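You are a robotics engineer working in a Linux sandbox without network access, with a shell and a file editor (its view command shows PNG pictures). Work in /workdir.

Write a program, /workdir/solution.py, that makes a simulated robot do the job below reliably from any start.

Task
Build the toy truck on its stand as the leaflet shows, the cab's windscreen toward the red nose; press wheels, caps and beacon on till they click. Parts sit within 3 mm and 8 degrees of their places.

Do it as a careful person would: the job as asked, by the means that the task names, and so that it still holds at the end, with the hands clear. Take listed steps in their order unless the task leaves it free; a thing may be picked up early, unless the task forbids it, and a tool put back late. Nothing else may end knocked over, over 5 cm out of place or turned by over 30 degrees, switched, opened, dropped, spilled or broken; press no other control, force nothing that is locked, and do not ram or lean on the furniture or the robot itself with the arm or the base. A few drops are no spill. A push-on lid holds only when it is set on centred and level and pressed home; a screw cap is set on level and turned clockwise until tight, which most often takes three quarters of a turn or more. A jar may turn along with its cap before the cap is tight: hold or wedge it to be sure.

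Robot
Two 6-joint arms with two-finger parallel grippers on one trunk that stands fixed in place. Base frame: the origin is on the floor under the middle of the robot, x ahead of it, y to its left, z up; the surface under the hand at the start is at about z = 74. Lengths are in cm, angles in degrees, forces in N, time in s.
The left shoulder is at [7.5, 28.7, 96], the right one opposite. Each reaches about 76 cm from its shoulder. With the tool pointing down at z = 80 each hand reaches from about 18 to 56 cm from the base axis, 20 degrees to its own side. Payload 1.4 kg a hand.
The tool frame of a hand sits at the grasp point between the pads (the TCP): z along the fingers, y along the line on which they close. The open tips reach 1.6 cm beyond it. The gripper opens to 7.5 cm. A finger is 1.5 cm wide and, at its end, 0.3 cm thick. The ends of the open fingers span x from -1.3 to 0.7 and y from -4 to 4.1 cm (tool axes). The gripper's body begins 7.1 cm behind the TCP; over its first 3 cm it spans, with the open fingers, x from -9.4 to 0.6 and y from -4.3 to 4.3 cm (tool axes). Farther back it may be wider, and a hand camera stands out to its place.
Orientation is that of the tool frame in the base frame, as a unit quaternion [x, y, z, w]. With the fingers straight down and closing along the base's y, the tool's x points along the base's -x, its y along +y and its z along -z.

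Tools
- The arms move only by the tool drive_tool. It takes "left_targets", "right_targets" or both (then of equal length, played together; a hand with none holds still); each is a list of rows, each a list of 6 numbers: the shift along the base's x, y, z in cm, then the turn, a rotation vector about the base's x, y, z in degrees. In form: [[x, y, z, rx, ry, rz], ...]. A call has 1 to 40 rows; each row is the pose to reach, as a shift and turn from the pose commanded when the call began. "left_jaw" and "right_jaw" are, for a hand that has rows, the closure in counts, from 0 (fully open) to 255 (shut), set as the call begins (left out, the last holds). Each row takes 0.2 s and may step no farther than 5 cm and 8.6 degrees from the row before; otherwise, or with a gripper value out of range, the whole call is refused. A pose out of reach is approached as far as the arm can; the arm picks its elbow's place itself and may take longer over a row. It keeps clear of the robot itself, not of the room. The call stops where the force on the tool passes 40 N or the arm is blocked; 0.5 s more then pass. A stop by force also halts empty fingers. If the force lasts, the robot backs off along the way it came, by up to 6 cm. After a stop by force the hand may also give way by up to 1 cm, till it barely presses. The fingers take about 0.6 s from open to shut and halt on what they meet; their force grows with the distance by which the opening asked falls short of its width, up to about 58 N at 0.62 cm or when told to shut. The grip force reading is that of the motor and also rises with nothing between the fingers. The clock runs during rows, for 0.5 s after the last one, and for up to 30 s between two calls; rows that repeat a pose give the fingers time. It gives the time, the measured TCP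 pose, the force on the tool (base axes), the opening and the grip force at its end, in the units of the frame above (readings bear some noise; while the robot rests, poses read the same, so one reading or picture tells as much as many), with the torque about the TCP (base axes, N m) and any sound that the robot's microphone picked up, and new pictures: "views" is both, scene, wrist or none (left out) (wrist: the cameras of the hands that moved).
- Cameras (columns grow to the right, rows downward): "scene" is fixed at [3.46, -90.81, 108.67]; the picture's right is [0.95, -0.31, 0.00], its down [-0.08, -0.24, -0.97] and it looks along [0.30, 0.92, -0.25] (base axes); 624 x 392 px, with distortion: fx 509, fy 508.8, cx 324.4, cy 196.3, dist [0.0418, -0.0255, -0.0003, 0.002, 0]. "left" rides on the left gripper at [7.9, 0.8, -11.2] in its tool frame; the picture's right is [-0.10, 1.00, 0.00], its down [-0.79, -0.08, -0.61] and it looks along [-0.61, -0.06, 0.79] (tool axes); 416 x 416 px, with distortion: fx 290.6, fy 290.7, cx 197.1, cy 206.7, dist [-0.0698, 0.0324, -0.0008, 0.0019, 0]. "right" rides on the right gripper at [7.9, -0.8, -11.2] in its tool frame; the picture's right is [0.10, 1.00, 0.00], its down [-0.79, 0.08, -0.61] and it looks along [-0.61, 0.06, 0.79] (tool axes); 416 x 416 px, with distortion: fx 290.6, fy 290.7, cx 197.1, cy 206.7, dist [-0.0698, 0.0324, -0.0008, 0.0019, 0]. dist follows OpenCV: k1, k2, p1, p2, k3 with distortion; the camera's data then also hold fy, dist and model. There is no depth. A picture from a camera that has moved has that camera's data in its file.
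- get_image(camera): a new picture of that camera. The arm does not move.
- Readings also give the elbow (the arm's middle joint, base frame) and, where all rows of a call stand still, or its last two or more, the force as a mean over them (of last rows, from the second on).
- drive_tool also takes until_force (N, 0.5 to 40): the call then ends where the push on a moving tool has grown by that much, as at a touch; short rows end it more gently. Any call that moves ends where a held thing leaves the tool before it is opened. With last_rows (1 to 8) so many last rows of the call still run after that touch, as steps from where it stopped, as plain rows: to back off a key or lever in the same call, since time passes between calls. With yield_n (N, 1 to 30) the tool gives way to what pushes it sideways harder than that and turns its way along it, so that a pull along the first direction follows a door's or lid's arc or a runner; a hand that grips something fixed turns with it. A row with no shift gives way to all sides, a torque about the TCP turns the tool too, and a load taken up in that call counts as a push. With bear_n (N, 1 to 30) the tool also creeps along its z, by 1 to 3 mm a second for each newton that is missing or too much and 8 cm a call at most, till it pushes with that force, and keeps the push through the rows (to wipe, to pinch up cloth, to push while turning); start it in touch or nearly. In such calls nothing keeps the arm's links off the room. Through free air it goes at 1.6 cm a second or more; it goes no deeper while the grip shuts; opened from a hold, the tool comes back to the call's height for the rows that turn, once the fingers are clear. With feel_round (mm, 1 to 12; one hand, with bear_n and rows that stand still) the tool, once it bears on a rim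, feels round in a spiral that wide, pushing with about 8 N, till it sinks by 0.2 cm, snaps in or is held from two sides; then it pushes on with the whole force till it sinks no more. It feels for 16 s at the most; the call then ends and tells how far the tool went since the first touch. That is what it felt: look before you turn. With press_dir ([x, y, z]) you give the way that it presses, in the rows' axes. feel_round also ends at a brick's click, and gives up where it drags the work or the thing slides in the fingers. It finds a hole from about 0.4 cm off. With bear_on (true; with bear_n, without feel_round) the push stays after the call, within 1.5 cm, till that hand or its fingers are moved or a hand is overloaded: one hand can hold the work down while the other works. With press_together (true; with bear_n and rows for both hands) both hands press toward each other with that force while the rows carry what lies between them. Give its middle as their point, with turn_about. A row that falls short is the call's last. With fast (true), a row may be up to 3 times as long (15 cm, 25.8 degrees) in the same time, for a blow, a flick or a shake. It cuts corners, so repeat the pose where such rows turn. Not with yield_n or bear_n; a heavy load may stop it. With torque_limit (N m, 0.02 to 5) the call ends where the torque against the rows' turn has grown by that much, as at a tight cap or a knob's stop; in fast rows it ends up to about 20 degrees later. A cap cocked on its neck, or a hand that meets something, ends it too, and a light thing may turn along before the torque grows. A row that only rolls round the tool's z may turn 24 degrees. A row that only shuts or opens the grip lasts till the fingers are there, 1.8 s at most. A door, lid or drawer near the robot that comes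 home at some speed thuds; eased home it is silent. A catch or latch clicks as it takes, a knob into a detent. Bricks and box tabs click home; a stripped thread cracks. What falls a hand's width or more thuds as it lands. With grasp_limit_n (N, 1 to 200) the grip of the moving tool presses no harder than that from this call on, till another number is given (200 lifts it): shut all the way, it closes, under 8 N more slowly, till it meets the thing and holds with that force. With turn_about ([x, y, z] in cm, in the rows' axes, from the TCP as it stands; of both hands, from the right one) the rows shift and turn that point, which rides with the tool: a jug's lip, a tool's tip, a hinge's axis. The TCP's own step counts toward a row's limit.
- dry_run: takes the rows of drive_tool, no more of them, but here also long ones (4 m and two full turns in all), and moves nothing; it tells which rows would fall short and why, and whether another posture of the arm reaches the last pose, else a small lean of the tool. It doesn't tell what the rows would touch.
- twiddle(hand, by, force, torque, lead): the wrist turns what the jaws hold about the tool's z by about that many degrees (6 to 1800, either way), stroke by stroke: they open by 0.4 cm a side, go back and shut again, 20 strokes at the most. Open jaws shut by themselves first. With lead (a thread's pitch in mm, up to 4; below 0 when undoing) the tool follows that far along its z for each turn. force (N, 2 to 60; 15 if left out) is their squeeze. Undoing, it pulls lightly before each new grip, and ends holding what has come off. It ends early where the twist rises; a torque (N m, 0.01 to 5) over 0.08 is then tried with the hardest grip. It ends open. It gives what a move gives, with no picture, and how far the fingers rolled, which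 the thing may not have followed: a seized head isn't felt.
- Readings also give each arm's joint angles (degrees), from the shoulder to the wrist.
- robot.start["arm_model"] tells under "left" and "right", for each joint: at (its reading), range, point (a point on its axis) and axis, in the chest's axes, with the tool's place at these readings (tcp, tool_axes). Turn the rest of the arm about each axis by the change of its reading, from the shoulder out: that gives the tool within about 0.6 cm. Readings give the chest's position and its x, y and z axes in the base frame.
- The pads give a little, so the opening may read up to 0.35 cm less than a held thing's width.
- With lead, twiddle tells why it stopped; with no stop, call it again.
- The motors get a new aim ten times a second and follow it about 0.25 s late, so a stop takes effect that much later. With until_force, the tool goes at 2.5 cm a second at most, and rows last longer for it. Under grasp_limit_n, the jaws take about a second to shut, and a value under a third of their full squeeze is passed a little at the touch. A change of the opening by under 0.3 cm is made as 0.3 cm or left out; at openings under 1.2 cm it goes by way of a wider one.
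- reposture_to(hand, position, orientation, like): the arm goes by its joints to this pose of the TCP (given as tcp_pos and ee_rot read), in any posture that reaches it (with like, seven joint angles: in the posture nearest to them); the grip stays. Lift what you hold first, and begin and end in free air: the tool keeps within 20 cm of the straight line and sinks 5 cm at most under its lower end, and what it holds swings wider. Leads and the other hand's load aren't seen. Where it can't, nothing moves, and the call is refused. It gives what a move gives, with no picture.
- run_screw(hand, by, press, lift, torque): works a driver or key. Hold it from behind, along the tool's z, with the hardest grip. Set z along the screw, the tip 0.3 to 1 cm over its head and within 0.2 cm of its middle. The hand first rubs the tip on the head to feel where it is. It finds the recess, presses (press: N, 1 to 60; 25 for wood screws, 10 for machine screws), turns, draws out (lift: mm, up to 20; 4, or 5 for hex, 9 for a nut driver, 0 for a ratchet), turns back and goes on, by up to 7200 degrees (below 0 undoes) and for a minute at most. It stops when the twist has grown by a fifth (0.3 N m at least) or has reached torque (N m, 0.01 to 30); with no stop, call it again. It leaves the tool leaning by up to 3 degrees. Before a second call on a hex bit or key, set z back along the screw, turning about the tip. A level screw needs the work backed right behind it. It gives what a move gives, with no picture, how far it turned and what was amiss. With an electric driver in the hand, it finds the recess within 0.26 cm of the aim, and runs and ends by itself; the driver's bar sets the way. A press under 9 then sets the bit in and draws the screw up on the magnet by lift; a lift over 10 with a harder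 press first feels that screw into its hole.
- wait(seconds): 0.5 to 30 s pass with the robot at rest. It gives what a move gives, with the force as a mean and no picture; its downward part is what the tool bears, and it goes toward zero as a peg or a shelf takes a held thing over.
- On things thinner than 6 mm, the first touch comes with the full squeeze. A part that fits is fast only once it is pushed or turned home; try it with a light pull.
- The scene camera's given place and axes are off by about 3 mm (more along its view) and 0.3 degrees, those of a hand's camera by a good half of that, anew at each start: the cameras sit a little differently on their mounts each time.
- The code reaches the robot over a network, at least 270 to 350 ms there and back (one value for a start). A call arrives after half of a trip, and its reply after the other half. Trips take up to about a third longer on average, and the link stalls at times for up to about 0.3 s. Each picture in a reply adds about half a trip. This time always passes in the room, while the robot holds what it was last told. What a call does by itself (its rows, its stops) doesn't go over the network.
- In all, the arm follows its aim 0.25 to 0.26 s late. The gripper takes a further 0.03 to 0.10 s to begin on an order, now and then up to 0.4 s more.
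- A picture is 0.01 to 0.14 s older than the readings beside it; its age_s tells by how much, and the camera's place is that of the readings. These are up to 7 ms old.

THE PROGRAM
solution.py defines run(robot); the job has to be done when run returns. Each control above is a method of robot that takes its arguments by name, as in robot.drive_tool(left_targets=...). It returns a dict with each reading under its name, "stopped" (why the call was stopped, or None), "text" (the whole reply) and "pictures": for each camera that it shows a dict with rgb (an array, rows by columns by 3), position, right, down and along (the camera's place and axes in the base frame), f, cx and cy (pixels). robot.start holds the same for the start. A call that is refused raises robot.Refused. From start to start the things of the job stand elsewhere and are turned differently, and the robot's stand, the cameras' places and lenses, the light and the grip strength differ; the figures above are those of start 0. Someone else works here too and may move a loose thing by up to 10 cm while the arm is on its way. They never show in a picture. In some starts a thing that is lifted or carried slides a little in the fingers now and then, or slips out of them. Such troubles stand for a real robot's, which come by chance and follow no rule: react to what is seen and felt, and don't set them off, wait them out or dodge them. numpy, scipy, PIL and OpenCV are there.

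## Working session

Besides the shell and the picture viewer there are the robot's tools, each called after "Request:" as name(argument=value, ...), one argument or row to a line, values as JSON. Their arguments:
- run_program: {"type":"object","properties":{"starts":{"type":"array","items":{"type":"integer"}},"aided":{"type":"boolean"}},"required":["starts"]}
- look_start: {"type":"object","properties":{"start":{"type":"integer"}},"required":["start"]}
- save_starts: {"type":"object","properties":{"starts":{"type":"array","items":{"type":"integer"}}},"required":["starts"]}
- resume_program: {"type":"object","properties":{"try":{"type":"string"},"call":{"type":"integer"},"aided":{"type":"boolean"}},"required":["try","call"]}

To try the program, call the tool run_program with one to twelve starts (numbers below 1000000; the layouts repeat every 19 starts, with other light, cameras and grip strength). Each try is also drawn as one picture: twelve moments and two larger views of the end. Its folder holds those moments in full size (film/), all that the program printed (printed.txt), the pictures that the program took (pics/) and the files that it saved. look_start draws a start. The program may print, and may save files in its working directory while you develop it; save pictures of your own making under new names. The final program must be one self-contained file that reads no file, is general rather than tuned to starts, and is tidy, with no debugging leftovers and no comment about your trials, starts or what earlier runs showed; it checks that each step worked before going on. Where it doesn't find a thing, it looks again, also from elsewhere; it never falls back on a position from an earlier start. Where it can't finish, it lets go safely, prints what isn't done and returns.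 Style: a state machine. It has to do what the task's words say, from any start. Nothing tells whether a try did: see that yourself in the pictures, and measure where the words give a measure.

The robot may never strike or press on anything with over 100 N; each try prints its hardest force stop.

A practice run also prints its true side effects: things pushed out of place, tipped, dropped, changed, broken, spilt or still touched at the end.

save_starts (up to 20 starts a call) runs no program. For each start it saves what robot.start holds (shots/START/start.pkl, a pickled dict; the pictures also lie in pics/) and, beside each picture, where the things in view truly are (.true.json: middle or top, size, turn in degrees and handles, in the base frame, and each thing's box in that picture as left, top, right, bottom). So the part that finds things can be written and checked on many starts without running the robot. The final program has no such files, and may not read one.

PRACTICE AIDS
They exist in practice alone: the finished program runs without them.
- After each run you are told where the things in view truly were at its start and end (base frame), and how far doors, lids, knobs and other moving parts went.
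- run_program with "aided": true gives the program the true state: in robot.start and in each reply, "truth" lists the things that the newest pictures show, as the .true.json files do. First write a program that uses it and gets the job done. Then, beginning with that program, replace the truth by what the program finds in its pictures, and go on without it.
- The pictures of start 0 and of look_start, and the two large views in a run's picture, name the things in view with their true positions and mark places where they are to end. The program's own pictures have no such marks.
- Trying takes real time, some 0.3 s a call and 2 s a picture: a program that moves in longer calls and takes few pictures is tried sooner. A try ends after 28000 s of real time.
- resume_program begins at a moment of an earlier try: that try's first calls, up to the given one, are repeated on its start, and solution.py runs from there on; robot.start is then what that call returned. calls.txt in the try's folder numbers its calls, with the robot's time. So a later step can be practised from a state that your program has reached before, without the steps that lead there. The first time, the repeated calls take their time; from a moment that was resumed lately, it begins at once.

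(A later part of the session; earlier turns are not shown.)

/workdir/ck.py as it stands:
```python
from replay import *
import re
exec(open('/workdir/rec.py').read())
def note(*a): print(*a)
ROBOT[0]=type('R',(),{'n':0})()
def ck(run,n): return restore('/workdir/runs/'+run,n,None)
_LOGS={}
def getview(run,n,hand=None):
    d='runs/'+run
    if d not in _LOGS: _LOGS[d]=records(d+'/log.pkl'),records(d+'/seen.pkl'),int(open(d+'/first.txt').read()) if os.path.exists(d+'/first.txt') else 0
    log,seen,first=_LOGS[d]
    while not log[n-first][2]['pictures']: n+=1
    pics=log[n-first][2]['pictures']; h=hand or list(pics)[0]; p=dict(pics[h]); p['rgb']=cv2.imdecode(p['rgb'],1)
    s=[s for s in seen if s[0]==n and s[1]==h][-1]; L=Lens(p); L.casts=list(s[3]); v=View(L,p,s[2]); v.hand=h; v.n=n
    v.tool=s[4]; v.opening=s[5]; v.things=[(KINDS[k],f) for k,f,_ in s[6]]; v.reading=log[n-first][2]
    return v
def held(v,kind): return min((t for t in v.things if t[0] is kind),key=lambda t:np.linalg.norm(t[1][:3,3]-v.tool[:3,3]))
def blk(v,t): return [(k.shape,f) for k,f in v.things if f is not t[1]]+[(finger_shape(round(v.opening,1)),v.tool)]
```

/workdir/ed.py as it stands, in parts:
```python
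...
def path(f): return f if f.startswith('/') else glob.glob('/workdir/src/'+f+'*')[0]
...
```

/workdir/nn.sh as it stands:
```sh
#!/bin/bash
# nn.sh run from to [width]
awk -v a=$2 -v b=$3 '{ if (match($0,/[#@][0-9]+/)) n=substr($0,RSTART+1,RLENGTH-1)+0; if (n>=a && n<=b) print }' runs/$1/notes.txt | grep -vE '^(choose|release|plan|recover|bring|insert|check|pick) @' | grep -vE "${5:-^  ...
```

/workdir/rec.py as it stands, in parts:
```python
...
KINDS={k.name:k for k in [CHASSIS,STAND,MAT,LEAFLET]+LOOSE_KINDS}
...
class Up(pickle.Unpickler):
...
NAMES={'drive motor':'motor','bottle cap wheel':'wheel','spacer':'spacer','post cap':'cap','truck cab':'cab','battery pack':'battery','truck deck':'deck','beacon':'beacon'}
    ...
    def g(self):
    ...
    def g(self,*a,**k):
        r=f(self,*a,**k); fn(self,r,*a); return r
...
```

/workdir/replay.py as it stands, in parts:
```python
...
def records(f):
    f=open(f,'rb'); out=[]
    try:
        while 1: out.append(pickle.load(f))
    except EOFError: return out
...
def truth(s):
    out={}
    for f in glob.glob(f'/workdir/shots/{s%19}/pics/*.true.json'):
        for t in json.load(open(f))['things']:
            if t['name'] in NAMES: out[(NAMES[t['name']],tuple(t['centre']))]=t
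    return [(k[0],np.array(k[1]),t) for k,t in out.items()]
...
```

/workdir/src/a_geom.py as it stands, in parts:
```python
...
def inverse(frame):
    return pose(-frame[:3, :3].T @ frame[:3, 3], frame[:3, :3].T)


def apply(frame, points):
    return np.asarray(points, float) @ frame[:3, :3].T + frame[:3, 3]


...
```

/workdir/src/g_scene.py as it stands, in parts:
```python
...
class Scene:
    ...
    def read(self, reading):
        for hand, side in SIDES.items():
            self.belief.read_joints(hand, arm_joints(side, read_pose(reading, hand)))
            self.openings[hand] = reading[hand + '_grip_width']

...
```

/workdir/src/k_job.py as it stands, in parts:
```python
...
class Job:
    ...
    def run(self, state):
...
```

```bash
cd /workdir; export OMP_NUM_THREADS=1 OPENBLAS_NUM_THREADS=1; python3 tab.py spacer,deck 017 | cut -c5-150; ./nn.sh 017_start1 478 511 130 '^  #[0-9]+ [lr] xx' | awk 'NR%1==0' | grep -v 'adv' | cut -c1-120 | tail -n 42
```

```text
0 @381 spa r 1.3 z0.0,0.0 to41,-12 pecks 6 0.07,-0.01>0.04,-0.02|3.12 -0.12,-0.04>-0.06,0.06|2.85 @429 insert: not go in
0 @435 spa r 1.3 z-0.0,0.1 to41,-12 pecks 1 -0.01,0.04>0.16,0.03|2.91 sits-0.03/0.3
0 @452 spa r 1.3 z0.1,0.2 to45,-12 pecks 1 -0.03,0.01>-0.18,0.05|2.63 sits-0.03/0.9
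0 @489 spa l 1.3 z0.0,-0.0 to41,5 pecks 1 -0.08,-0.04>-0.05,0.06|2.94 sits-0.07/7.6
0 @509 spa r 1.3 z-0.0,0.1 to45,4 pecks 1 -0.01,-0.02>0.04,-0.01|2.76 sits-0.01/0.9
0 @527 dec r 5.6 z0.0,0.0 to43,-4 pecks 1 -0.01,0.02>0.05,-0.06|0.67 sits0.01/
1 @413 spa r 1.3 z0.0,-0.0 to46,-22 pecks 1 -0.00,0.03>0.14,0.05|2.72 sits0.13/1.9
1 @429 spa r 1.3 z-0.0,-0.0 to50,-22 pecks 1 0.01,0.03>0.07,-0.04|2.86 sits-0.05/0.6
1 @444 spa r 1.3 z-0.0,-0.0 to46,-5 pecks 1 0.01,-0.01>-0.04,0.02|2.96 sits-0.02/1.3
1 @469 spa r 1.3 z0.5,-0.4 to50,-5 pecks 6 -0.04,-0.07>0.01,0.04|3.52 -0.06,-0.02>0.08,0.29|2.95 @509 insert: not go in; @511 put_down: can; nothi
2 @327 spa r 1.3 z0.0,-0.0 to36,-17 pecks 6 -0.05,0.06>-0.02,0.02|3.14 -0.08,-0.04>-0.11,-0.02|2.92 @373 insert: not go in
2 @379 spa r 1.3 z0.0,-0.0 to36,0 pecks 2 0.00,0.05>0.02,0.00|3.38 0.02,0.02>-0.13,-0.03|2.77 sits0.00/2.9
2 @404 spa r 1.3 z0.0,0.0 to36,-17 pecks 1 0.03,-0.05>0.04,0.04|2.85 sits-0.05/0.4
2 @421 spa r 1.3 z-0.0,-0.0 to40,0 pecks 1 -0.04,0.01>-0.08,-0.04|2.89 sits-0.04/6.9
2 @436 spa r 1.3 z-0.0,0.1 to40,-17 pecks 1 0.00,0.07>0.04,-0.05|2.91 sits0.16/1.8
2 @453 dec r 5.6 z-0.0,-0.0 to38,-8 pecks 1 -0.03,-0.03>-0.00,-0.00|0.55 sits-0.01/
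3 @349 spa r 1.3 z-0.0,0.2 to36,-6 pecks 1 0.01,0.05>0.02,0.01|2.88 sits0.11/8.0
3 @368 spa r 1.3 z0.0,0.2 to36,10 pecks 1 -0.01,0.01>-0.07,0.03|2.78 sits-0.01/1.3
3 @383 spa r 1.3 z0.1,0.1 to40,-6 pecks 1 -0.02,-0.04>-0.07,0.00|3.08 sits-0.04/1.4
3 @399 spa r 1.3 z-0.0,0.3 to40,10 pecks 1 -0.06,0.05>-0.16,0.02|2.87 sits-0.04/1.1
3 @417 dec l 5.6 z-0.0,-0.0 to38,2 pecks 1 -0.04,-0.01>-0.09,-0.02|0.49 sits0.02/
6 @469 spa r 1.3 z-0.0,0.1 to51,-2 pecks 1 0.05,-0.05>0.02,-0.04|2.89 sits-0.12/0.6
6 @486 spa l 1.3 z0.0,0.0 to51,15 pecks 1 -0.08,0.01>-0.06,0.05|2.92 sits-0.00/7.6
6 @505 spa r 1.3 z-0.0,0.6 to55,-2 pecks 1 0.05,0.01>-0.03,-0.03|3.09 sits-0.00/0.4
6 @533 spa l 1.3 z-0.0,0.0 to55,15 pecks 1 0.04,0.01>-0.08,-0.03|2.80 sits-0.03/1.2
6 @548 dec l 5.6 z-0.0,-0.3 to53,6 pecks 1 -0.03,-0.06>-0.02,0.02|0.81 sits0.00/; @570 plan: take the cap
8 @302 spa r 1.3 z0.0,0.0 to46,-11 pecks 6 0.03,-0.02>0.03,0.11|3.14 -0.06,-0.02>-0.12,0.11|2.96 @351 insert: not go in
8 @357 spa r 1.3 z0.0,-0.0 to50,-11 pecks 6 0.03,-0.03>0.02,0.06|3.25 -0.08,0.02>-0.07,-0.04|3.06 @396 insert: not go in
8 @402 spa r 1.3 z-0.0,0.1 to46,-11 pecks 1 0.04,-0.02>0.11,0.03|2.97 sits0.02/2.0
8 @418 spa r 1.3 z-0.0,0.1 to50,-11 pecks 1 -0.00,-0.01>0.06,0.07|2.92 sits0.22/2.0
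8 @438 spa r 1.3 z0.1,0.2 to46,6 pecks 2 -0.01,-0.01>0.04,-0.09|3.51 -0.01,-0.02>-0.08,0.04|2.80 sits-0.04/1.4
8 @460 spa r 1.3 z-0.0,0.2 to50,5 pecks 2 -0.01,0.06>-0.01,0.04|2.71 -0.01,0.03>0.01,-0.03|2.77 sits-0.03/0.9
8 @484 dec r 5.6 z-0.0,0.2 to48,-3 pecks 1 -0.04,0.07>0.00,-0.00|0.73 sits0.03/
 #478 r cha:38,68/78/0 sta:63,87/37/0 mot:52,70/53/1 mot:46,63/51/0 mot:45,81/28/1 mot:57,78/41/1 whe:55,84/10/0 whe:49,
 #479 r cha:37,70/72/2 sta:60,86/35/2 mot:51,70/52/1 mot:48,68/53/1 mot:41,80/25/1 mot:55,74/40/2 whe:57,87/11/0 whe:51,
 #480 r cha:37,71/74/1 sta:61,87/37/0 mot:56,80/59/1 mot:49,70/54/0 mot:40,79/24/1 mot:59,72/43/1 whe:65,88/12/0 whe:46,
 I mouth spacer #480 off [-0.04 -0.07 3.64] ang 0.3 F [3. -2. 1.] w 1.11 
 #481 r cha:36,64/69/1 sta:62,87/37/1 mot:56,80/57/1 mot:54,72/60/0 mot:43,85/25/0 mot:60,78/45/0 whe:63,87/12/0 whe:51,
 #483 r cha:37,69/77/2 sta:61,89/37/1 mot:55,80/56/1 mot:48,69/53/0 mot:43,80/28/1 mot:59,78/43/1 whe:62,87/11/0 whe:51,
 #484 r cha:37,70/75/0 sta:60,88/35/1 mot:49,67/51/0 mot:49,65/54/0 mot:42,79/26/0 mot:57,76/42/0 whe:60,88/11/0 whe:51,
 #485 r cha:38,71/73/0 sta:58,88/32/1 mot:55,76/59/1 mot:48,65/53/0 mot:40,80/24/0 mot:56,72/41/0 whe:67,87/13/0 whe:50,
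 I mouth spacer #485 off [0.03 -0.04 3.67] ang 0.0 F [3. -2. 1.] w 1.11 
 #486 r cha:39,67/74/1 sta:60,89/35/1 mot:54,76/54/1 mot:53,71/59/0 mot:43,80/26/0 mot:56,74/42/0 whe:64,87/12/0 whe:49,
 #488 r cha:38,71/76/1 sta:60,89/36/2 mot:50,70/52/1 mot:50,66/56/0 mot:44,80/27/1 mot:59,78/56/2 whe:61,86/11/0 whe:52,
 #489 r cha:38,69/76/0 sta:62,89/37/0 mot:54,76/58/0 mot:47,64/52/0 mot:43,78/27/0 mot:61,78/45/0 whe:73,89/14/0 whe:48,
 #490 r cha:39,72/76/0 sta:60,88/35/1 mot:53,75/57/0 mot:49,66/54/0 mot:41,76/25/0 mot:59,75/48/0 whe:64,88/12/0 whe:52,
 I mouth spacer #490 off [-0.04 -0.04 3.89] ang 0.2 F [1. -1. 2.] w 1.11 
 #491 r cha:37,68/69/0 sta:60,88/33/0 mot:60,84/61/0 mot:51,71/56/0 mot:41,79/23/0 mot:58,75/46/0 whe:70,88/13/0 whe:52,
 #493 r cha:41,74/78/1 sta:61,90/36/1 mot:55,73/56/0 mot:49,68/54/0 mot:44,76/26/0 mot:55,69/41/0 whe:65,88/12/0 whe:51,
 #494 r cha:39,73/78/2 sta:60,88/34/2 mot:55,71/56/1 mot:50,68/55/0 mot:44,81/28/1 mot:54,68/44/1 whe:65,89/12/0 whe:49,
 #495 r cha:39,72/76/1 sta:61,89/35/1 mot:57,73/59/0 mot:50,68/56/0 mot:41,77/25/0 mot:59,77/51/0 whe:66,88/12/0 whe:52,
 #496 r cha:40,71/77/0 sta:60,88/34/0 mot:58,77/56/0 mot:51,69/56/0 mot:43,76/26/0 mot:60,77/50/0 whe:67,90/12/0 whe:52,
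 I mouth spacer #496 off [-0. 0.1 3.9] ang 0.3 F [1. -1. 1.] w 1.11 
 #497 r cha:40,71/74/0 sta:59,89/34/0 mot:60,77/57/0 mot:52,70/58/0 mot:39,78/22/0 mot:59,73/47/0 whe:71,89/14/0 whe:53,
 #499 r cha:38,71/74/0 sta:61,88/36/0 mot:53,71/56/0 mot:47,68/53/0 mot:42,76/26/0 mot:59,78/52/0 whe:67,90/12/0 whe:48,
 #500 r cha:40,72/78/0 sta:62,91/36/0 mot:57,75/55/0 mot:51,70/56/0 mot:44,76/27/0 mot:60,77/57/0 whe:71,92/13/0 whe:50,
 I mouth spacer #500 off [0.1 0.03 3.82] ang 0.3 F [-0. -0. 1.] w 1.11 
 #501 r cha:40,75/73/4 sta:59,89/35/1 mot:60,75/58/1 mot:51,72/57/0 mot:37,78/19/0 mot:56,66/53/1 whe:70,94/12/0 whe:54,
 #502 r cha:39,75/65/0 sta:60,91/35/0 mot:55,71/52/0 mot:51,69/53/0 mot:31,69/13/0 mot:60,75/52/0 whe:72,92/14/0 whe:49,
 #504 r cha:41,77/84/16 sta:49,85/40/1 mot:30,34/30/3! mot:38,55/41/8! mot:28,53/17/3! mot:36,52/37/25! whe:3,13/0/0! wh
 #505 r cha:21,43/41/13! sta:53,84/32/2 mot:28,40/27/14! mot:39,64/42/9 mot:32,43/26/3! mot:41,59/40/49! whe:6,30/1/0! w
 #506 r cha:23,44/46/11! sta:54,83/37/1 mot:37,47/35/15! mot:40,66/45/9 mot:16,25/9/2! mot:41,60/39/43! whe:8,31/1/0! wh
 I mouth spacer #506 off [-0.06 -0.02 3.81] ang 0.1 F [-1. 1. 1.] w 1.11 
 #507 r cha:25,52/43/15! sta:54,91/33/2 mot:55,78/52/24 mot:50,71/55/8 mot:35,49/26/16! mot:44,68/45/6 whe:15,22/3/2! wh
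 #508 r cha:24,52/38/12! sta:48,78/32/1 mot:48,64/44/4 mot:38,65/37/3 mot:37,55/23/9! mot:39,59/41/2! whe:20,28/5/4! whe
 SETBACK @509 insert: the spacer does not go in
put_down @510 spacer right
 #511 drive_tool stop=stopped in row 9 (right hand): the arm was blocked; the commanded pose is now the measured one
 #511 r cha:3,8/3/1! sta:16,21/11/0! mot:2,17/1/0! mot:4,30/2/0! mot:6,23/1/1! mot:2,14/2/1! whe:0,0/0/0! whe:1,13/0/0! 
 SETBACK @511 put_down: a move was refused (row 1 steps farther than a row can; nothing moved)
put_down @511 spacer right
```

```bash
cd /workdir; export OMP_NUM_THREADS=1 OPENBLAS_NUM_THREADS=1; ./nn.sh 017_start1 480 510 100 | grep -E 'adv|mouth' | tail -n 14| cut -c3-; ./nn.sh 017_start8 302 335 100 | grep -E 'adv|mouth'| head -n 14| cut -c3-; python3 show.py 017_start1 4 1.6 110,130,350,340 +480 +481 +502 +504 017_start8 +311 +313 +314 +315
```

```text
 mouth spacer #490 off [-0.04 -0.04 3.89] ang 0.2 F [1. -1. 2.] w 1.11 
 adv #491 off [0.02 0.08 3.46] ang 1.3 F [-2. -1. 6.] w 1.11 
 adv #492 off [0.03 -0.12 3.66] ang 0.1 F [1. -0. -1.] w 1.11 
 mouth spacer #496 off [-0. 0.1 3.9] ang 0.3 F [1. -1. 1.] w 1.11 
 adv #497 off [-0.04 0.14 3.44] ang 0.8 F [1. -2. 4.] w 1.11 
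 adv #498 off [-0.11 0.02 3.7] ang 0.0 F [-1. 2. -0.] w 1.11 
 mouth spacer #500 off [0.1 0.03 3.82] ang 0.3 F [-0. -0. 1.] w 1.11 
 adv #501 off [0.21 0.16 2.92] ang 0.3 F [2. -2. 1.] w 1.11 
 adv #502 off [0.17 0.17 2.14] ang 1.4 F [0. 1. 4.] w 1.11 
 adv #503 off [0.14 -0.18 3.42] ang 0.2 F [-0. -0. -3.] w 1.11 
 mouth spacer #506 off [-0.06 -0.02 3.81] ang 0.1 F [-1. 1. 1.] w 1.11 
 adv #507 off [0.08 0.29 2.95] ang 0.3 F [-0. -0. 1.] w 1.11 
 adv #508 off [-0. 0.19 2.02] ang 1.1 F [-1. 0. 3.] w 1.11 
 adv #509 off [-0.09 -0.15 3.66] ang 0.3 F [-2. 2. -2.] w 1.11 
 mouth spacer #313 off [0.03 -0.02 3.86] ang 0.6 F [1. 1. 1.] w 1.17 
 adv #314 off [0.03 0.11 3.14] ang 0.3 F [1. 2. 6.] w 1.17 
 adv #315 off [0.03 0.11 3.1] ang 0.7 F [3. 1. 22.] w 1.17 
 adv #316 off [-0.02 0.02 4.] ang 0.6 F [1. -0. 0.] w 1.17 
 mouth spacer #322 off [-0.04 -0.01 3.78] ang 0.2 F [1. -3. -1.] w 1.17 
 adv #323 off [-0.05 0.03 3.05] ang 0.4 F [0. 0. 3.] w 1.17 
 adv #324 off [-0.04 0.03 3.02] ang 1.0 F [2. 0. 21.] w 1.17 
 adv #325 off [0.05 -0. 3.81] ang 0.6 F [0. 1. -2.] w 1.17 
 mouth spacer #326 off [-0.01 -0.06 3.66] ang 0.5 F [1. -2. 1.] w 1.17 
 adv #327 off [-0. -0.09 3.03] ang 0.2 F [-1. 3. 7.] w 1.17 
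 adv #328 off [-0.01 -0.08 2.99] ang 0.7 F [3. -1. 24.] w 1.17 
 adv #329 off [0. -0.05 3.94] ang 0.2 F [2. -1. 0.] w 1.17 
 mouth spacer #333 off [0.03 0.1 3.8] ang 0.3 F [0. -3. 0.] w 1.17 
 adv #334 off [0.03 0.04 2.99] ang 0.2 F [1. -3. 3.] w 1.17 
```

View /workdir/v/a.png

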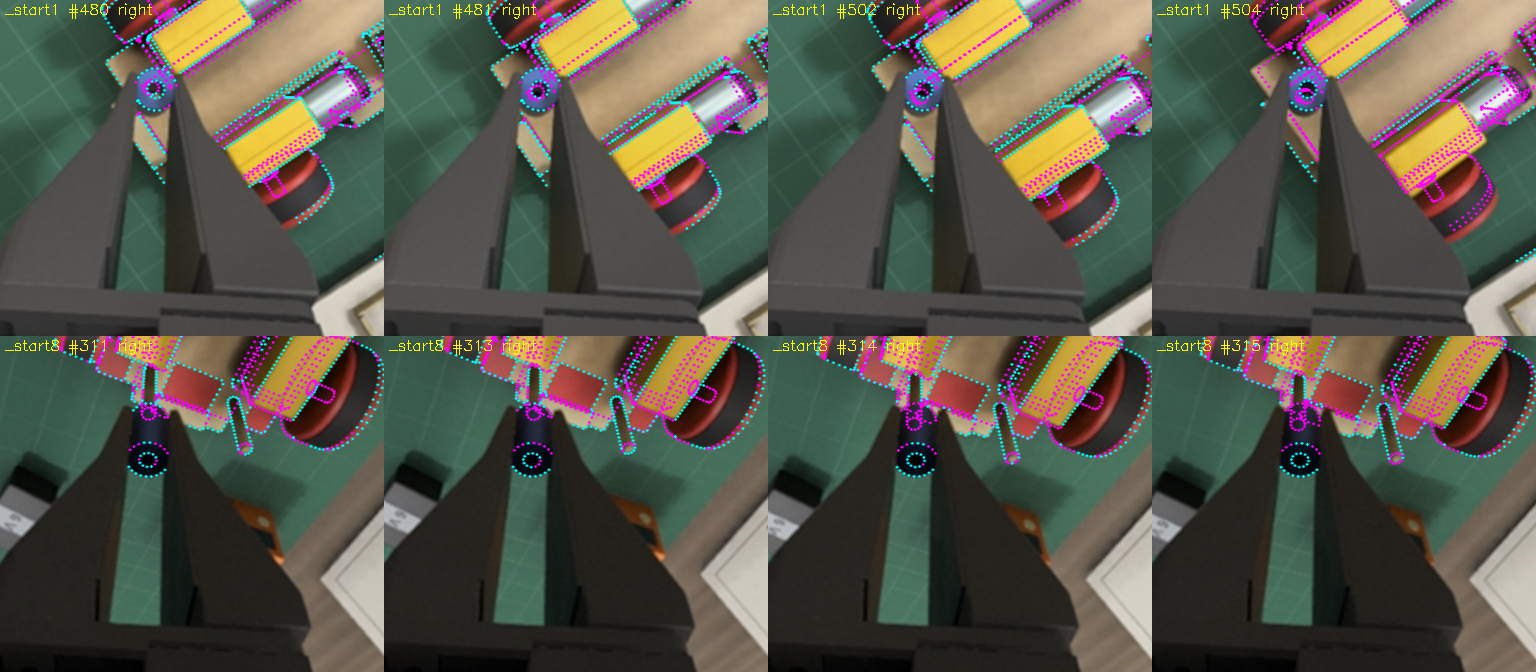

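```bash
cd /workdir; export OMP_NUM_THREADS=1 OPENBLAS_NUM_THREADS=1; cat > te.py <<'E'
# te.py run kind from to [step]: estimate minus truth of the part nearest the hand, less the gauge offset, in tool axes too
from ck import *
import sys
def truths(r):
    tr=r.get('truth') or []; tr=tr.get('things',[]) if isinstance(tr,dict) else tr
    return [(NAMES[t['name']],np.array(t['centre']),t) for t in tr if t['name'] in NAMES]
def errs(run,kind,ns):
    d='runs/'+run; log=records(d+'/log.pkl'); seen=records(d+'/seen.pkl'); first=int(open(d+'/first.txt').read()) if os.path.exists(d+'/first.txt') else 0
    for n,h,cam,_,tool,op,th in seen:
        if n not in ns: continue
        T=truths(log[n-first][2]); mat=[f for k,f,_ in th if k=='mat'][0]
        if not T: continue
        TT=truth(int(run.split('start')[1])); dk=[c for k,c,_ in TT if k=='deck'][0]; g=apply(mat,(0,-14,0))-dk; g[2]=0
        es=[apply(f,KINDS[k].shape.middle)-c for k,f,tk in th for kk,c,_ in T if kk==k and k in('wheel','motor') and abs(c[2]-78.2)<.15 and np.linalg.norm(apply(f,KINDS[k].shape.middle)-c-g)<.7]
        if len(es)>3: g=np.mean(es,axis=0)*[1,1,0]
        f=min((f for k,f,_ in th if k==kind),key=lambda f:np.linalg.norm(f[:3,3]-tool[:3,3])); p=apply(f,KINDS[kind].shape.middle)
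        c=min((c for k,c,_ in T if k==kind),key=lambda c:np.linalg.norm(c-p),default=None)
        if c is None or np.linalg.norm(p-c-g)>3: continue
        G=inverse(tool)@f
        yield n,p-c-g,tool[:3,:3].T@(p-c-g),G,op,c
if __name__=='__main__':
    a=sys.argv
    for n,e,et,G,op,c in errs(a[1],a[2],range(int(a[3]),int(a[4]),int(a[5]) if len(a)>5 else 1)): print(n,'err',e,'tool',et,'grip',G[:3,3],'ax',G[:3,2],'w',op,'z',c[2])
E
python3 te.py 017_start8 spacer 298 324 | sed -E 's/ +/ /g; s/\[ /[/g'; echo; python3 te.py 017_start8 spacer 400 416 | sed -E 's/ +/ /g; s/\[ /[/g'
```

```text
300 err [0.05 0.03 0.04] tool [0.01 0.05 -0.05] grip [-17.53 -19.22 16.17] ax [-0.51 0.02 -0.86] w 4.91 z 76.2
302 err [0.09 0.03 0.01] tool [-0.05 0.08 -0. ] grip [1.18 -0.68 6.61] ax [-0.15 0. -0.99] w 4.91 z 76.2
303 err [0.09 0.03 0.01] tool [-0.03 0.09 -0.01] grip [0.08 -0.14 4.78] ax [0.01 -0. 1. ] w 2.5 z 76.2
304 err [0.09 0.03 0. ] tool [-0.03 0.09 -0. ] grip [-0.14 0.1 2.3 ] ax [-0. 0. 1.] w 2.5 z 76.2
307 err [0.1 0.05 -0.03] tool [-0.01 0.11 0.03] grip [-0.22 0. 1.03] ax [-0.01 0. 1. ] w 1.17 z 76.2
308 err [0.12 0.05 -0.11] tool [-0.03 0.13 0.11] grip [-0.23 -0. 1.03] ax [-0.01 0. 1. ] w 1.17 z 79.0
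309 err [0.06 0.04 -0.09] tool [0.02 0.07 0.09] grip [-0.24 0. 1.04] ax [-0. 0. 1.] w 1.17 z 84.3
310 err [0.05 -0.01 -0.06] tool [-0.02 0.05 0.06] grip [-0.25 0. 1.06] ax [-0. 0. 1.] w 1.17 z 82.0
311 err [0.07 -0.15 -0.31] tool [-0.16 0.03 0.31] grip [-0.4 0. 1.31] ax [0.02 -0. 1. ] w 1.17 z 82.3
312 err [0.1 -0.23 -0.4 ] tool [-0.24 0.03 0.4 ] grip [-0.44 0.01 1.37] ax [0.02 -0. 1. ] w 1.17 z 82.2
313 err [0.09 -0.27 -0.37] tool [-0.28 0. 0.38] grip [-0.46 0.01 1.4 ] ax [0.03 -0. 1. ] w 1.17 z 82.5
314 err [0.11 -0.26 -0.39] tool [-0.27 0.03 0.4 ] grip [-0.48 0.01 1.43] ax [0.03 -0. 1. ] w 1.17 z 81.8
315 err [0.11 -0.26 -0.44] tool [-0.27 0.02 0.45] grip [-0.5 0.01 1.45] ax [0.03 -0. 1. ] w 1.17 z 81.8
317 err [0.15 -0.28 -0.45] tool [-0.29 0.06 0.46] grip [-0.51 0.01 1.47] ax [0.04 -0.01 1. ] w 1.17 z 82.3
318 err [0.09 -0.31 -0.53] tool [-0.31 -0.01 0.54] grip [-0.52 0.01 1.49] ax [0.04 -0.01 1. ] w 1.17 z 82.6
319 err [0.09 -0.34 -0.43] tool [-0.33 -0.01 0.45] grip [-0.53 0.01 1.5 ] ax [0.04 -0.01 1. ] w 1.17 z 82.4
320 err [0.15 -0.3 -0.52] tool [-0.31 0.06 0.53] grip [-0.53 0.01 1.51] ax [0.04 -0.01 1. ] w 1.17 z 82.6
321 err [0.09 -0.32 -0.55] tool [-0.31 -0.01 0.56] grip [-0.54 0.01 1.52] ax [0.04 -0.01 1. ] w 1.17 z 82.6
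322 err [0.1 -0.39 -0.46] tool [-0.38 -0.02 0.48] grip [-0.54 0.02 1.52] ax [0.04 -0.01 1. ] w 1.17 z 82.5
323 err [0.13 -0.37 -0.49] tool [-0.37 0.01 0.5 ] grip [-0.55 0.02 1.53] ax [0.04 -0.01 1. ] w 1.17 z 81.8

401 err [0.08 -0.12 -0.14] tool [-0.14 -0.01 0.15] grip [-0.15 -0.03 4.53] ax [0. -0. -1.] w 1.91 z 76.2
402 err [0.09 -0.11 -0.16] tool [-0.11 -0.01 0.18] grip [0.89 -0.43 6.44] ax [-0.15 -0.01 -0.99] w 1.91 z 76.2
403 err [0.05 -0.08 -0.1 ] tool [-0.1 0.01 0.1 ] grip [-0.15 -0.1 4.96] ax [0.08 0.01 -1. ] w 2.42 z 76.2
404 err [0.05 -0.07 -0.11] tool [-0.1 0.01 0.11] grip [-0.01 0.07 2.67] ax [0.09 -0. -1. ] w 2.42 z 76.2
407 err [0.08 -0.04 -0.12] tool [-0.08 0.06 0.11] grip [0. -0. 1.2] ax [0.09 -0. -1. ] w 1.17 z 76.2
408 err [0.02 -0.04 -0.15] tool [-0.06 0. 0.14] grip [-0.03 -0. 1.21] ax [0.1 -0. -0.99] w 1.17 z 79.2
409 err [-0.03 -0.07 -0.17] tool [-0.06 -0.06 0.17] grip [-0.04 -0. 1.23] ax [0.1 -0. -0.99] w 1.17 z 84.4
410 err [-0.02 -0.08 -0.24] tool [-0.09 -0.05 0.23] grip [-0.05 -0. 1.25] ax [0.1 -0. -1. ] w 1.17 z 82.3
411 err [0. -0.12 -0.19] tool [-0.12 -0.05 0.18] grip [-0.05 -0. 1.26] ax [0.1 -0. -1. ] w 1.17 z 82.1
412 err [0.05 -0.1 -0.25] tool [-0.13 0.01 0.24] grip [-0.06 0. 1.27] ax [0.09 -0. -1. ] w 1.17 z 81.5
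413 err [0.07 -0.11 -0.27] tool [-0.15 0.02 0.26] grip [-0.07 0. 1.28] ax [0.09 -0. -1. ] w 1.17 z 80.3
414 err [0.02 -0.12 -0.28] tool [-0.14 -0.03 0.27] grip [-0.07 0. 1.28] ax [0.09 -0. -1. ] w 1.17 z 78.9
```

```bash
cd /workdir; export OMP_NUM_THREADS=1 OPENBLAS_NUM_THREADS=1; python3 tab.py cap 017_start3 017_start8 017_start6| cut -c5-170; ./nn.sh 017_start3 436 500 110 '^  #[0-9]+ [lr] xx' | sed -E 's/ (mot|whe|spa|bat|cab|bea):[^ ]*//g' | cut -c1-110 | head -70
```

```text
3 @435 cap r 1.3 z0.0,-0.0 to40,-6 pecks 1 -0.01,-0.01>-0.02,0.00|0.09 sits0.15/1.3; snap; sits-0.03/0.3
3 @457 cap r 1.3 z0.0,0.0 to36,-6 pecks 1 0.05,0.03>-0.02,0.04|0.21 @475 check: in its place
3 @476 cap r 1.3 z0.0,0.0 to36,-6 pecks 0  @490 insert: with its place
3 @496 cap r 1.3 z0.0,0.0 to36,-6 pecks 0  @510 insert: with its place; @513 put_down: on its way
3 @515 cap r 1.3 z-0.1,0.1 to36,10 pecks 1 -0.02,-0.02>-0.13,-0.06|0.18 sits0.15/0.6; snap; @538 check: in its place
3 @553 cap l 1.3 z0.3,0.5 to36,10 pecks 0  @568 insert: with its place
3 @575 cap l 1.3 z-0.2,-0.6 to36,10 pecks 0  @590 insert: with its place
3 @598 cap r 1.3 z-0.1,0.6 to36,-6 pecks 0  @612 insert: with its place
3 @618 cap l 1.3 z-0.4,-0.5 to36,10 pecks 0  @633 insert: with its place
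3 @641 cap l 1.3 z0.5,0.4 to36,10 pecks 0  @656 insert: with its place
3 @664 cap l 1.3 z-0.3,-0.5 to40,10 pecks 2 -0.04,0.03>0.12,0.20|0.82 0.04,0.02>0.00,0.04|0.35 sits0.17/0.4; snap; sits-0.01/0.2
6 @585 cap r 1.3 z-0.1,0.6 to51,-2 pecks 6 0.04,0.05>-0.26,-0.05|0.54 -0.12,-0.01>-0.28,0.04|0.41 @634 check: in its place; @636 study: be seen clearly; @637 plan: ta
6 @639 cap r 1.3 z-0.1,0.6 to51,-2 pecks 0  @641 study: be seen clearly
6 @643 cap r 1.3 z0.0,0.3 to51,-2 pecks 4 -0.02,-0.03>-0.15,-0.00|1.03 -0.04,0.12>-0.18,0.16|1.03 @687 insert: with its place
6 @693 cap r 1.3 z0.1,-0.0 to51,-2 pecks 0  @708 insert: with its place
6 @715 cap r 1.3 z-0.0,0.2 to51,-2 pecks 0  @729 insert: with its place
6 @735 cap r 1.3 z-0.0,0.5 to51,-2 pecks 0  @749 insert: with its place; @755 plan: take the cap; @757 plan: take the cap; @759 plan: take the cap
8 @499 cap r 1.3 z0.0,-0.0 to50,-11 pecks 1 0.01,-0.05>0.04,0.07|0.32 @515 check: in its place; @520 study: be seen clearly
8 @521 cap r 1.3 z0.0,-0.0 to50,-11 pecks 5 0.05,0.01>0.05,0.03|1.07 0.03,0.06>0.04,0.06|1.05 @567 insert: with its place
8 @573 cap r 1.3 z0.0,-0.1 to46,-11 pecks 1 -0.01,-0.02>-0.07,0.04|0.34 @592 check: in its place
8 @593 cap r 1.3 z-0.0,0.1 to46,-11 pecks 2 0.06,0.01>0.07,0.03|1.29 0.05,0.01>-0.02,0.00|1.27 @618 insert: with its place
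8 @624 cap r 1.3 z-0.0,0.1 to46,-11 pecks 2 0.00,-0.00>-0.00,-0.01|1.28 0.00,0.02>-0.00,0.02|1.28 @648 insert: with its place
8 @655 cap r 1.3 z0.0,0.0 to50,-11 pecks 2 0.02,0.04>0.02,0.01|1.27 0.01,0.01>0.01,0.02|1.26 @680 insert: with its place
8 @687 cap r 1.3 z0.1,0.0 to46,-12 pecks 3 0.06,0.07>0.08,0.08|1.30 0.07,-0.06>0.07,-0.05|1.03 @724 insert: with its place
8 @730 cap r 1.3 z0.2,0.0 to46,-11 pecks 0  @744 insert: with its place
8 @750 cap r 1.3 z-0.1,-0.0 to46,-11 pecks 3 -0.01,0.09>0.01,0.07|1.24 -0.01,-0.04>-0.00,-0.05|1.22 @780 insert: with its place
8 @786 cap r 1.3 z-0.1,0.1 to49,-12 pecks 0  @800 insert: with its place
8 @806 cap r 1.3 z0.1,0.1 to50,-12 pecks 6 -0.04,0.03>-0.06,0.03|1.10 -0.01,0.04>-0.02,0.05|1.09 @850 insert: not go in
 #436 r cha:44,71/22/0 sta:42,88/14/1 dec:47,73/32/1
 #437 r cha:29,57/7/0! sta:27,74/4/0! dec:23,100/3/0! cap:80,96/29/0
 I jaws #439 1.17 
 #440 r cha:55,76/17/0
 #441 r cha:47,73/26/0 sta:42,86/16/2 dec:46,76/25/0
 #442 r cha:43,78/55/0 sta:66,91/41/1 dec:60,87/60/0
 #443 r cha:44,79/50/0 sta:67,95/30/2 dec:60,78/47/0
 #444 r cha:45,78/52/0 sta:65,97/29/2 dec:61,76/50/0
 I mouth cap #444 off [-0.01 -0.01 1.07] ang 0.2 F [1. -1. 0.] w 1.17 
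 #445 r cha:47,81/51/0 sta:66,96/27/1 dec:64,80/48/0
 I adv #445 off [-0.02 0. 0.09] ang 0.4 F [-1. 2. 0.] w 1.17 
 #446 r cha:46,80/51/0 sta:69,97/28/2 dec:64,82/48/0
 I adv #446 off [-0.04 -0. 0.07] ang 0.4 F [1. -1. 0.] w 1.17 
 I in #446 off [-0.04 -0. 0.07] ang 0.4 F [1. -1. 0.] w 1.17 
 #448 r cha:48,84/54/0 sta:71,98/32/1 dec:56,87/69/0
 #449 r cha:39,71/62/2 sta:68,90/54/0 dec:59,86/88/4
 #450 r cha:65,91/11/0 sta:78,98/32/0 dec:57,71/76/2
 I sits cap #450 off [-0. -0.09 0.15] ang 1.3 F [-0. -2. 0.] w 1.87 
press @450 cap right
 #451 r cha:61,89/22/0 sta:49,77/30/1 dec:52,68/85/2
 #452 r cha:58,83/21/0 sta:59,87/30/1 dec:56,76/86/1
 I push #455 None [-0. -0. -18.] [-0.02 -0.01 -0.08] heard: snap
 #456 r cha:57,91/27/0 sta:56,92/36/0 dec:52,70/88/3
 I sits cap #456 off [-0.02 -0.03 -0.03] ang 0.3 F [0. 1. -1.] w 0.00 
study @456 cap right
 #457 r cap:59,98/20/0 cap:67,91/31/0
 move cap right w 1.3 cost 1.1 z [0.02 0.01 -1.] [0. 0. -1.] from [26. -23.3 75.7] to [36.1 -6.5 80.7] seat
 #458 r cap:68,80/32/0
 #459 r cap:62,79/29/0
 I jaws #461 1.16 
 #462 r cap:32,69/4/1!
 #463 r cap:36,77/6/2
 #464 r cha:35,67/43/0 sta:74,95/45/1 dec:62,84/55/0
 #465 r cha:39,70/43/0 sta:69,96/28/1 dec:59,74/39/0
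 #466 r cha:41,70/45/0 sta:64,95/26/3 dec:65,83/42/1
 #467 r cha:44,74/48/0 sta:64,94/26/2 dec:65,80/42/0
 #468 r cha:41,73/46/0 sta:69,96/30/1 dec:66,86/46/0
 I mouth cap #468 off [0.05 0.03 1.2] ang 0.2 F [-0. 0. 2.] w 1.16 
 #469 r cha:45,77/47/0 sta:72,97/26/2 dec:66,86/40/0
 I adv #469 off [-0.02 0.04 0.21] ang 0.1 F [0. 0. 1.] w 1.16 
 #470 r cha:45,80/47/0 sta:70,96/26/2 dec:63,75/37/0
 I adv #470 off [-0.03 0.03 0.03] ang 0.3 F [0. 0. 1.] w 1.16 
 I in #470 off [-0.03 0.03 0.03] ang 0.3 F [0. 0. 1.] w 1.16 
 #472 r cha:40,69/43/0 sta:70,96/32/1 dec:60,81/55/1
 #473 r cha:40,73/79/1 sta:69,93/46/0 dec:58,87/111/3
 #474 r cha:59,81/32/0 sta:59,87/44/2 dec:57,86/90/2
 #475 r cha:52,84/60/0 sta:59,86/45/2 dec:57,73/123/2
 SETBACK @475 check: the cap does not sit in its place
study @475 cap right
 #476 r cap:75,100/27/0
 move cap right w 1.3 cost 1.2 z [0.02 -0.01 -1.] [0. 0. -1.] from [43.9 -31.1 75.7] to [36.1 -6.5 80.7] seat
 #477 r cap:86,100/34/0
 #478 r cap:29,91/9/0
 I jaws #480 1.18 
 #481 r 
 #482 r cap:10,53/1/0!
 #483 r cha:53,84/54/1 sta:58,88/45/2 dec:59,78/119/0
 #484 r cha:53,81/46/1 sta:53,85/41/1 dec:60,79/103/0
 #485 r cha:51,81/45/1 sta:55,87/43/2 dec:61,82/106/1
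 #486 r cha:53,79/46/1 sta:54,86/41/2 dec:58,79/101/2
 #487 r cha:55,83/48/1 sta:56,86/45/2 dec:62,79/106/1
 #488 r cha:52,81/45/0 sta:53,85/39/2 dec:59,80/103/1
 #489 r cha:52,81/46/2 sta:55,86/42/1 dec:60,79/105/2
 #490 r cha:53,82/46/1 sta:55,85/41/2 dec:61,81/105/1
 SETBACK @490 insert: the cap does not line up with its place
put_down @491 cap right
 #492 r cap:6,49/1/0!
 I adv #493 off [24.66 7.43 -4.7] ang 1.2 F [0. -3. 1.] w 1.18 
 #495 r cap:64,97/30/0
study @495 cap right
```

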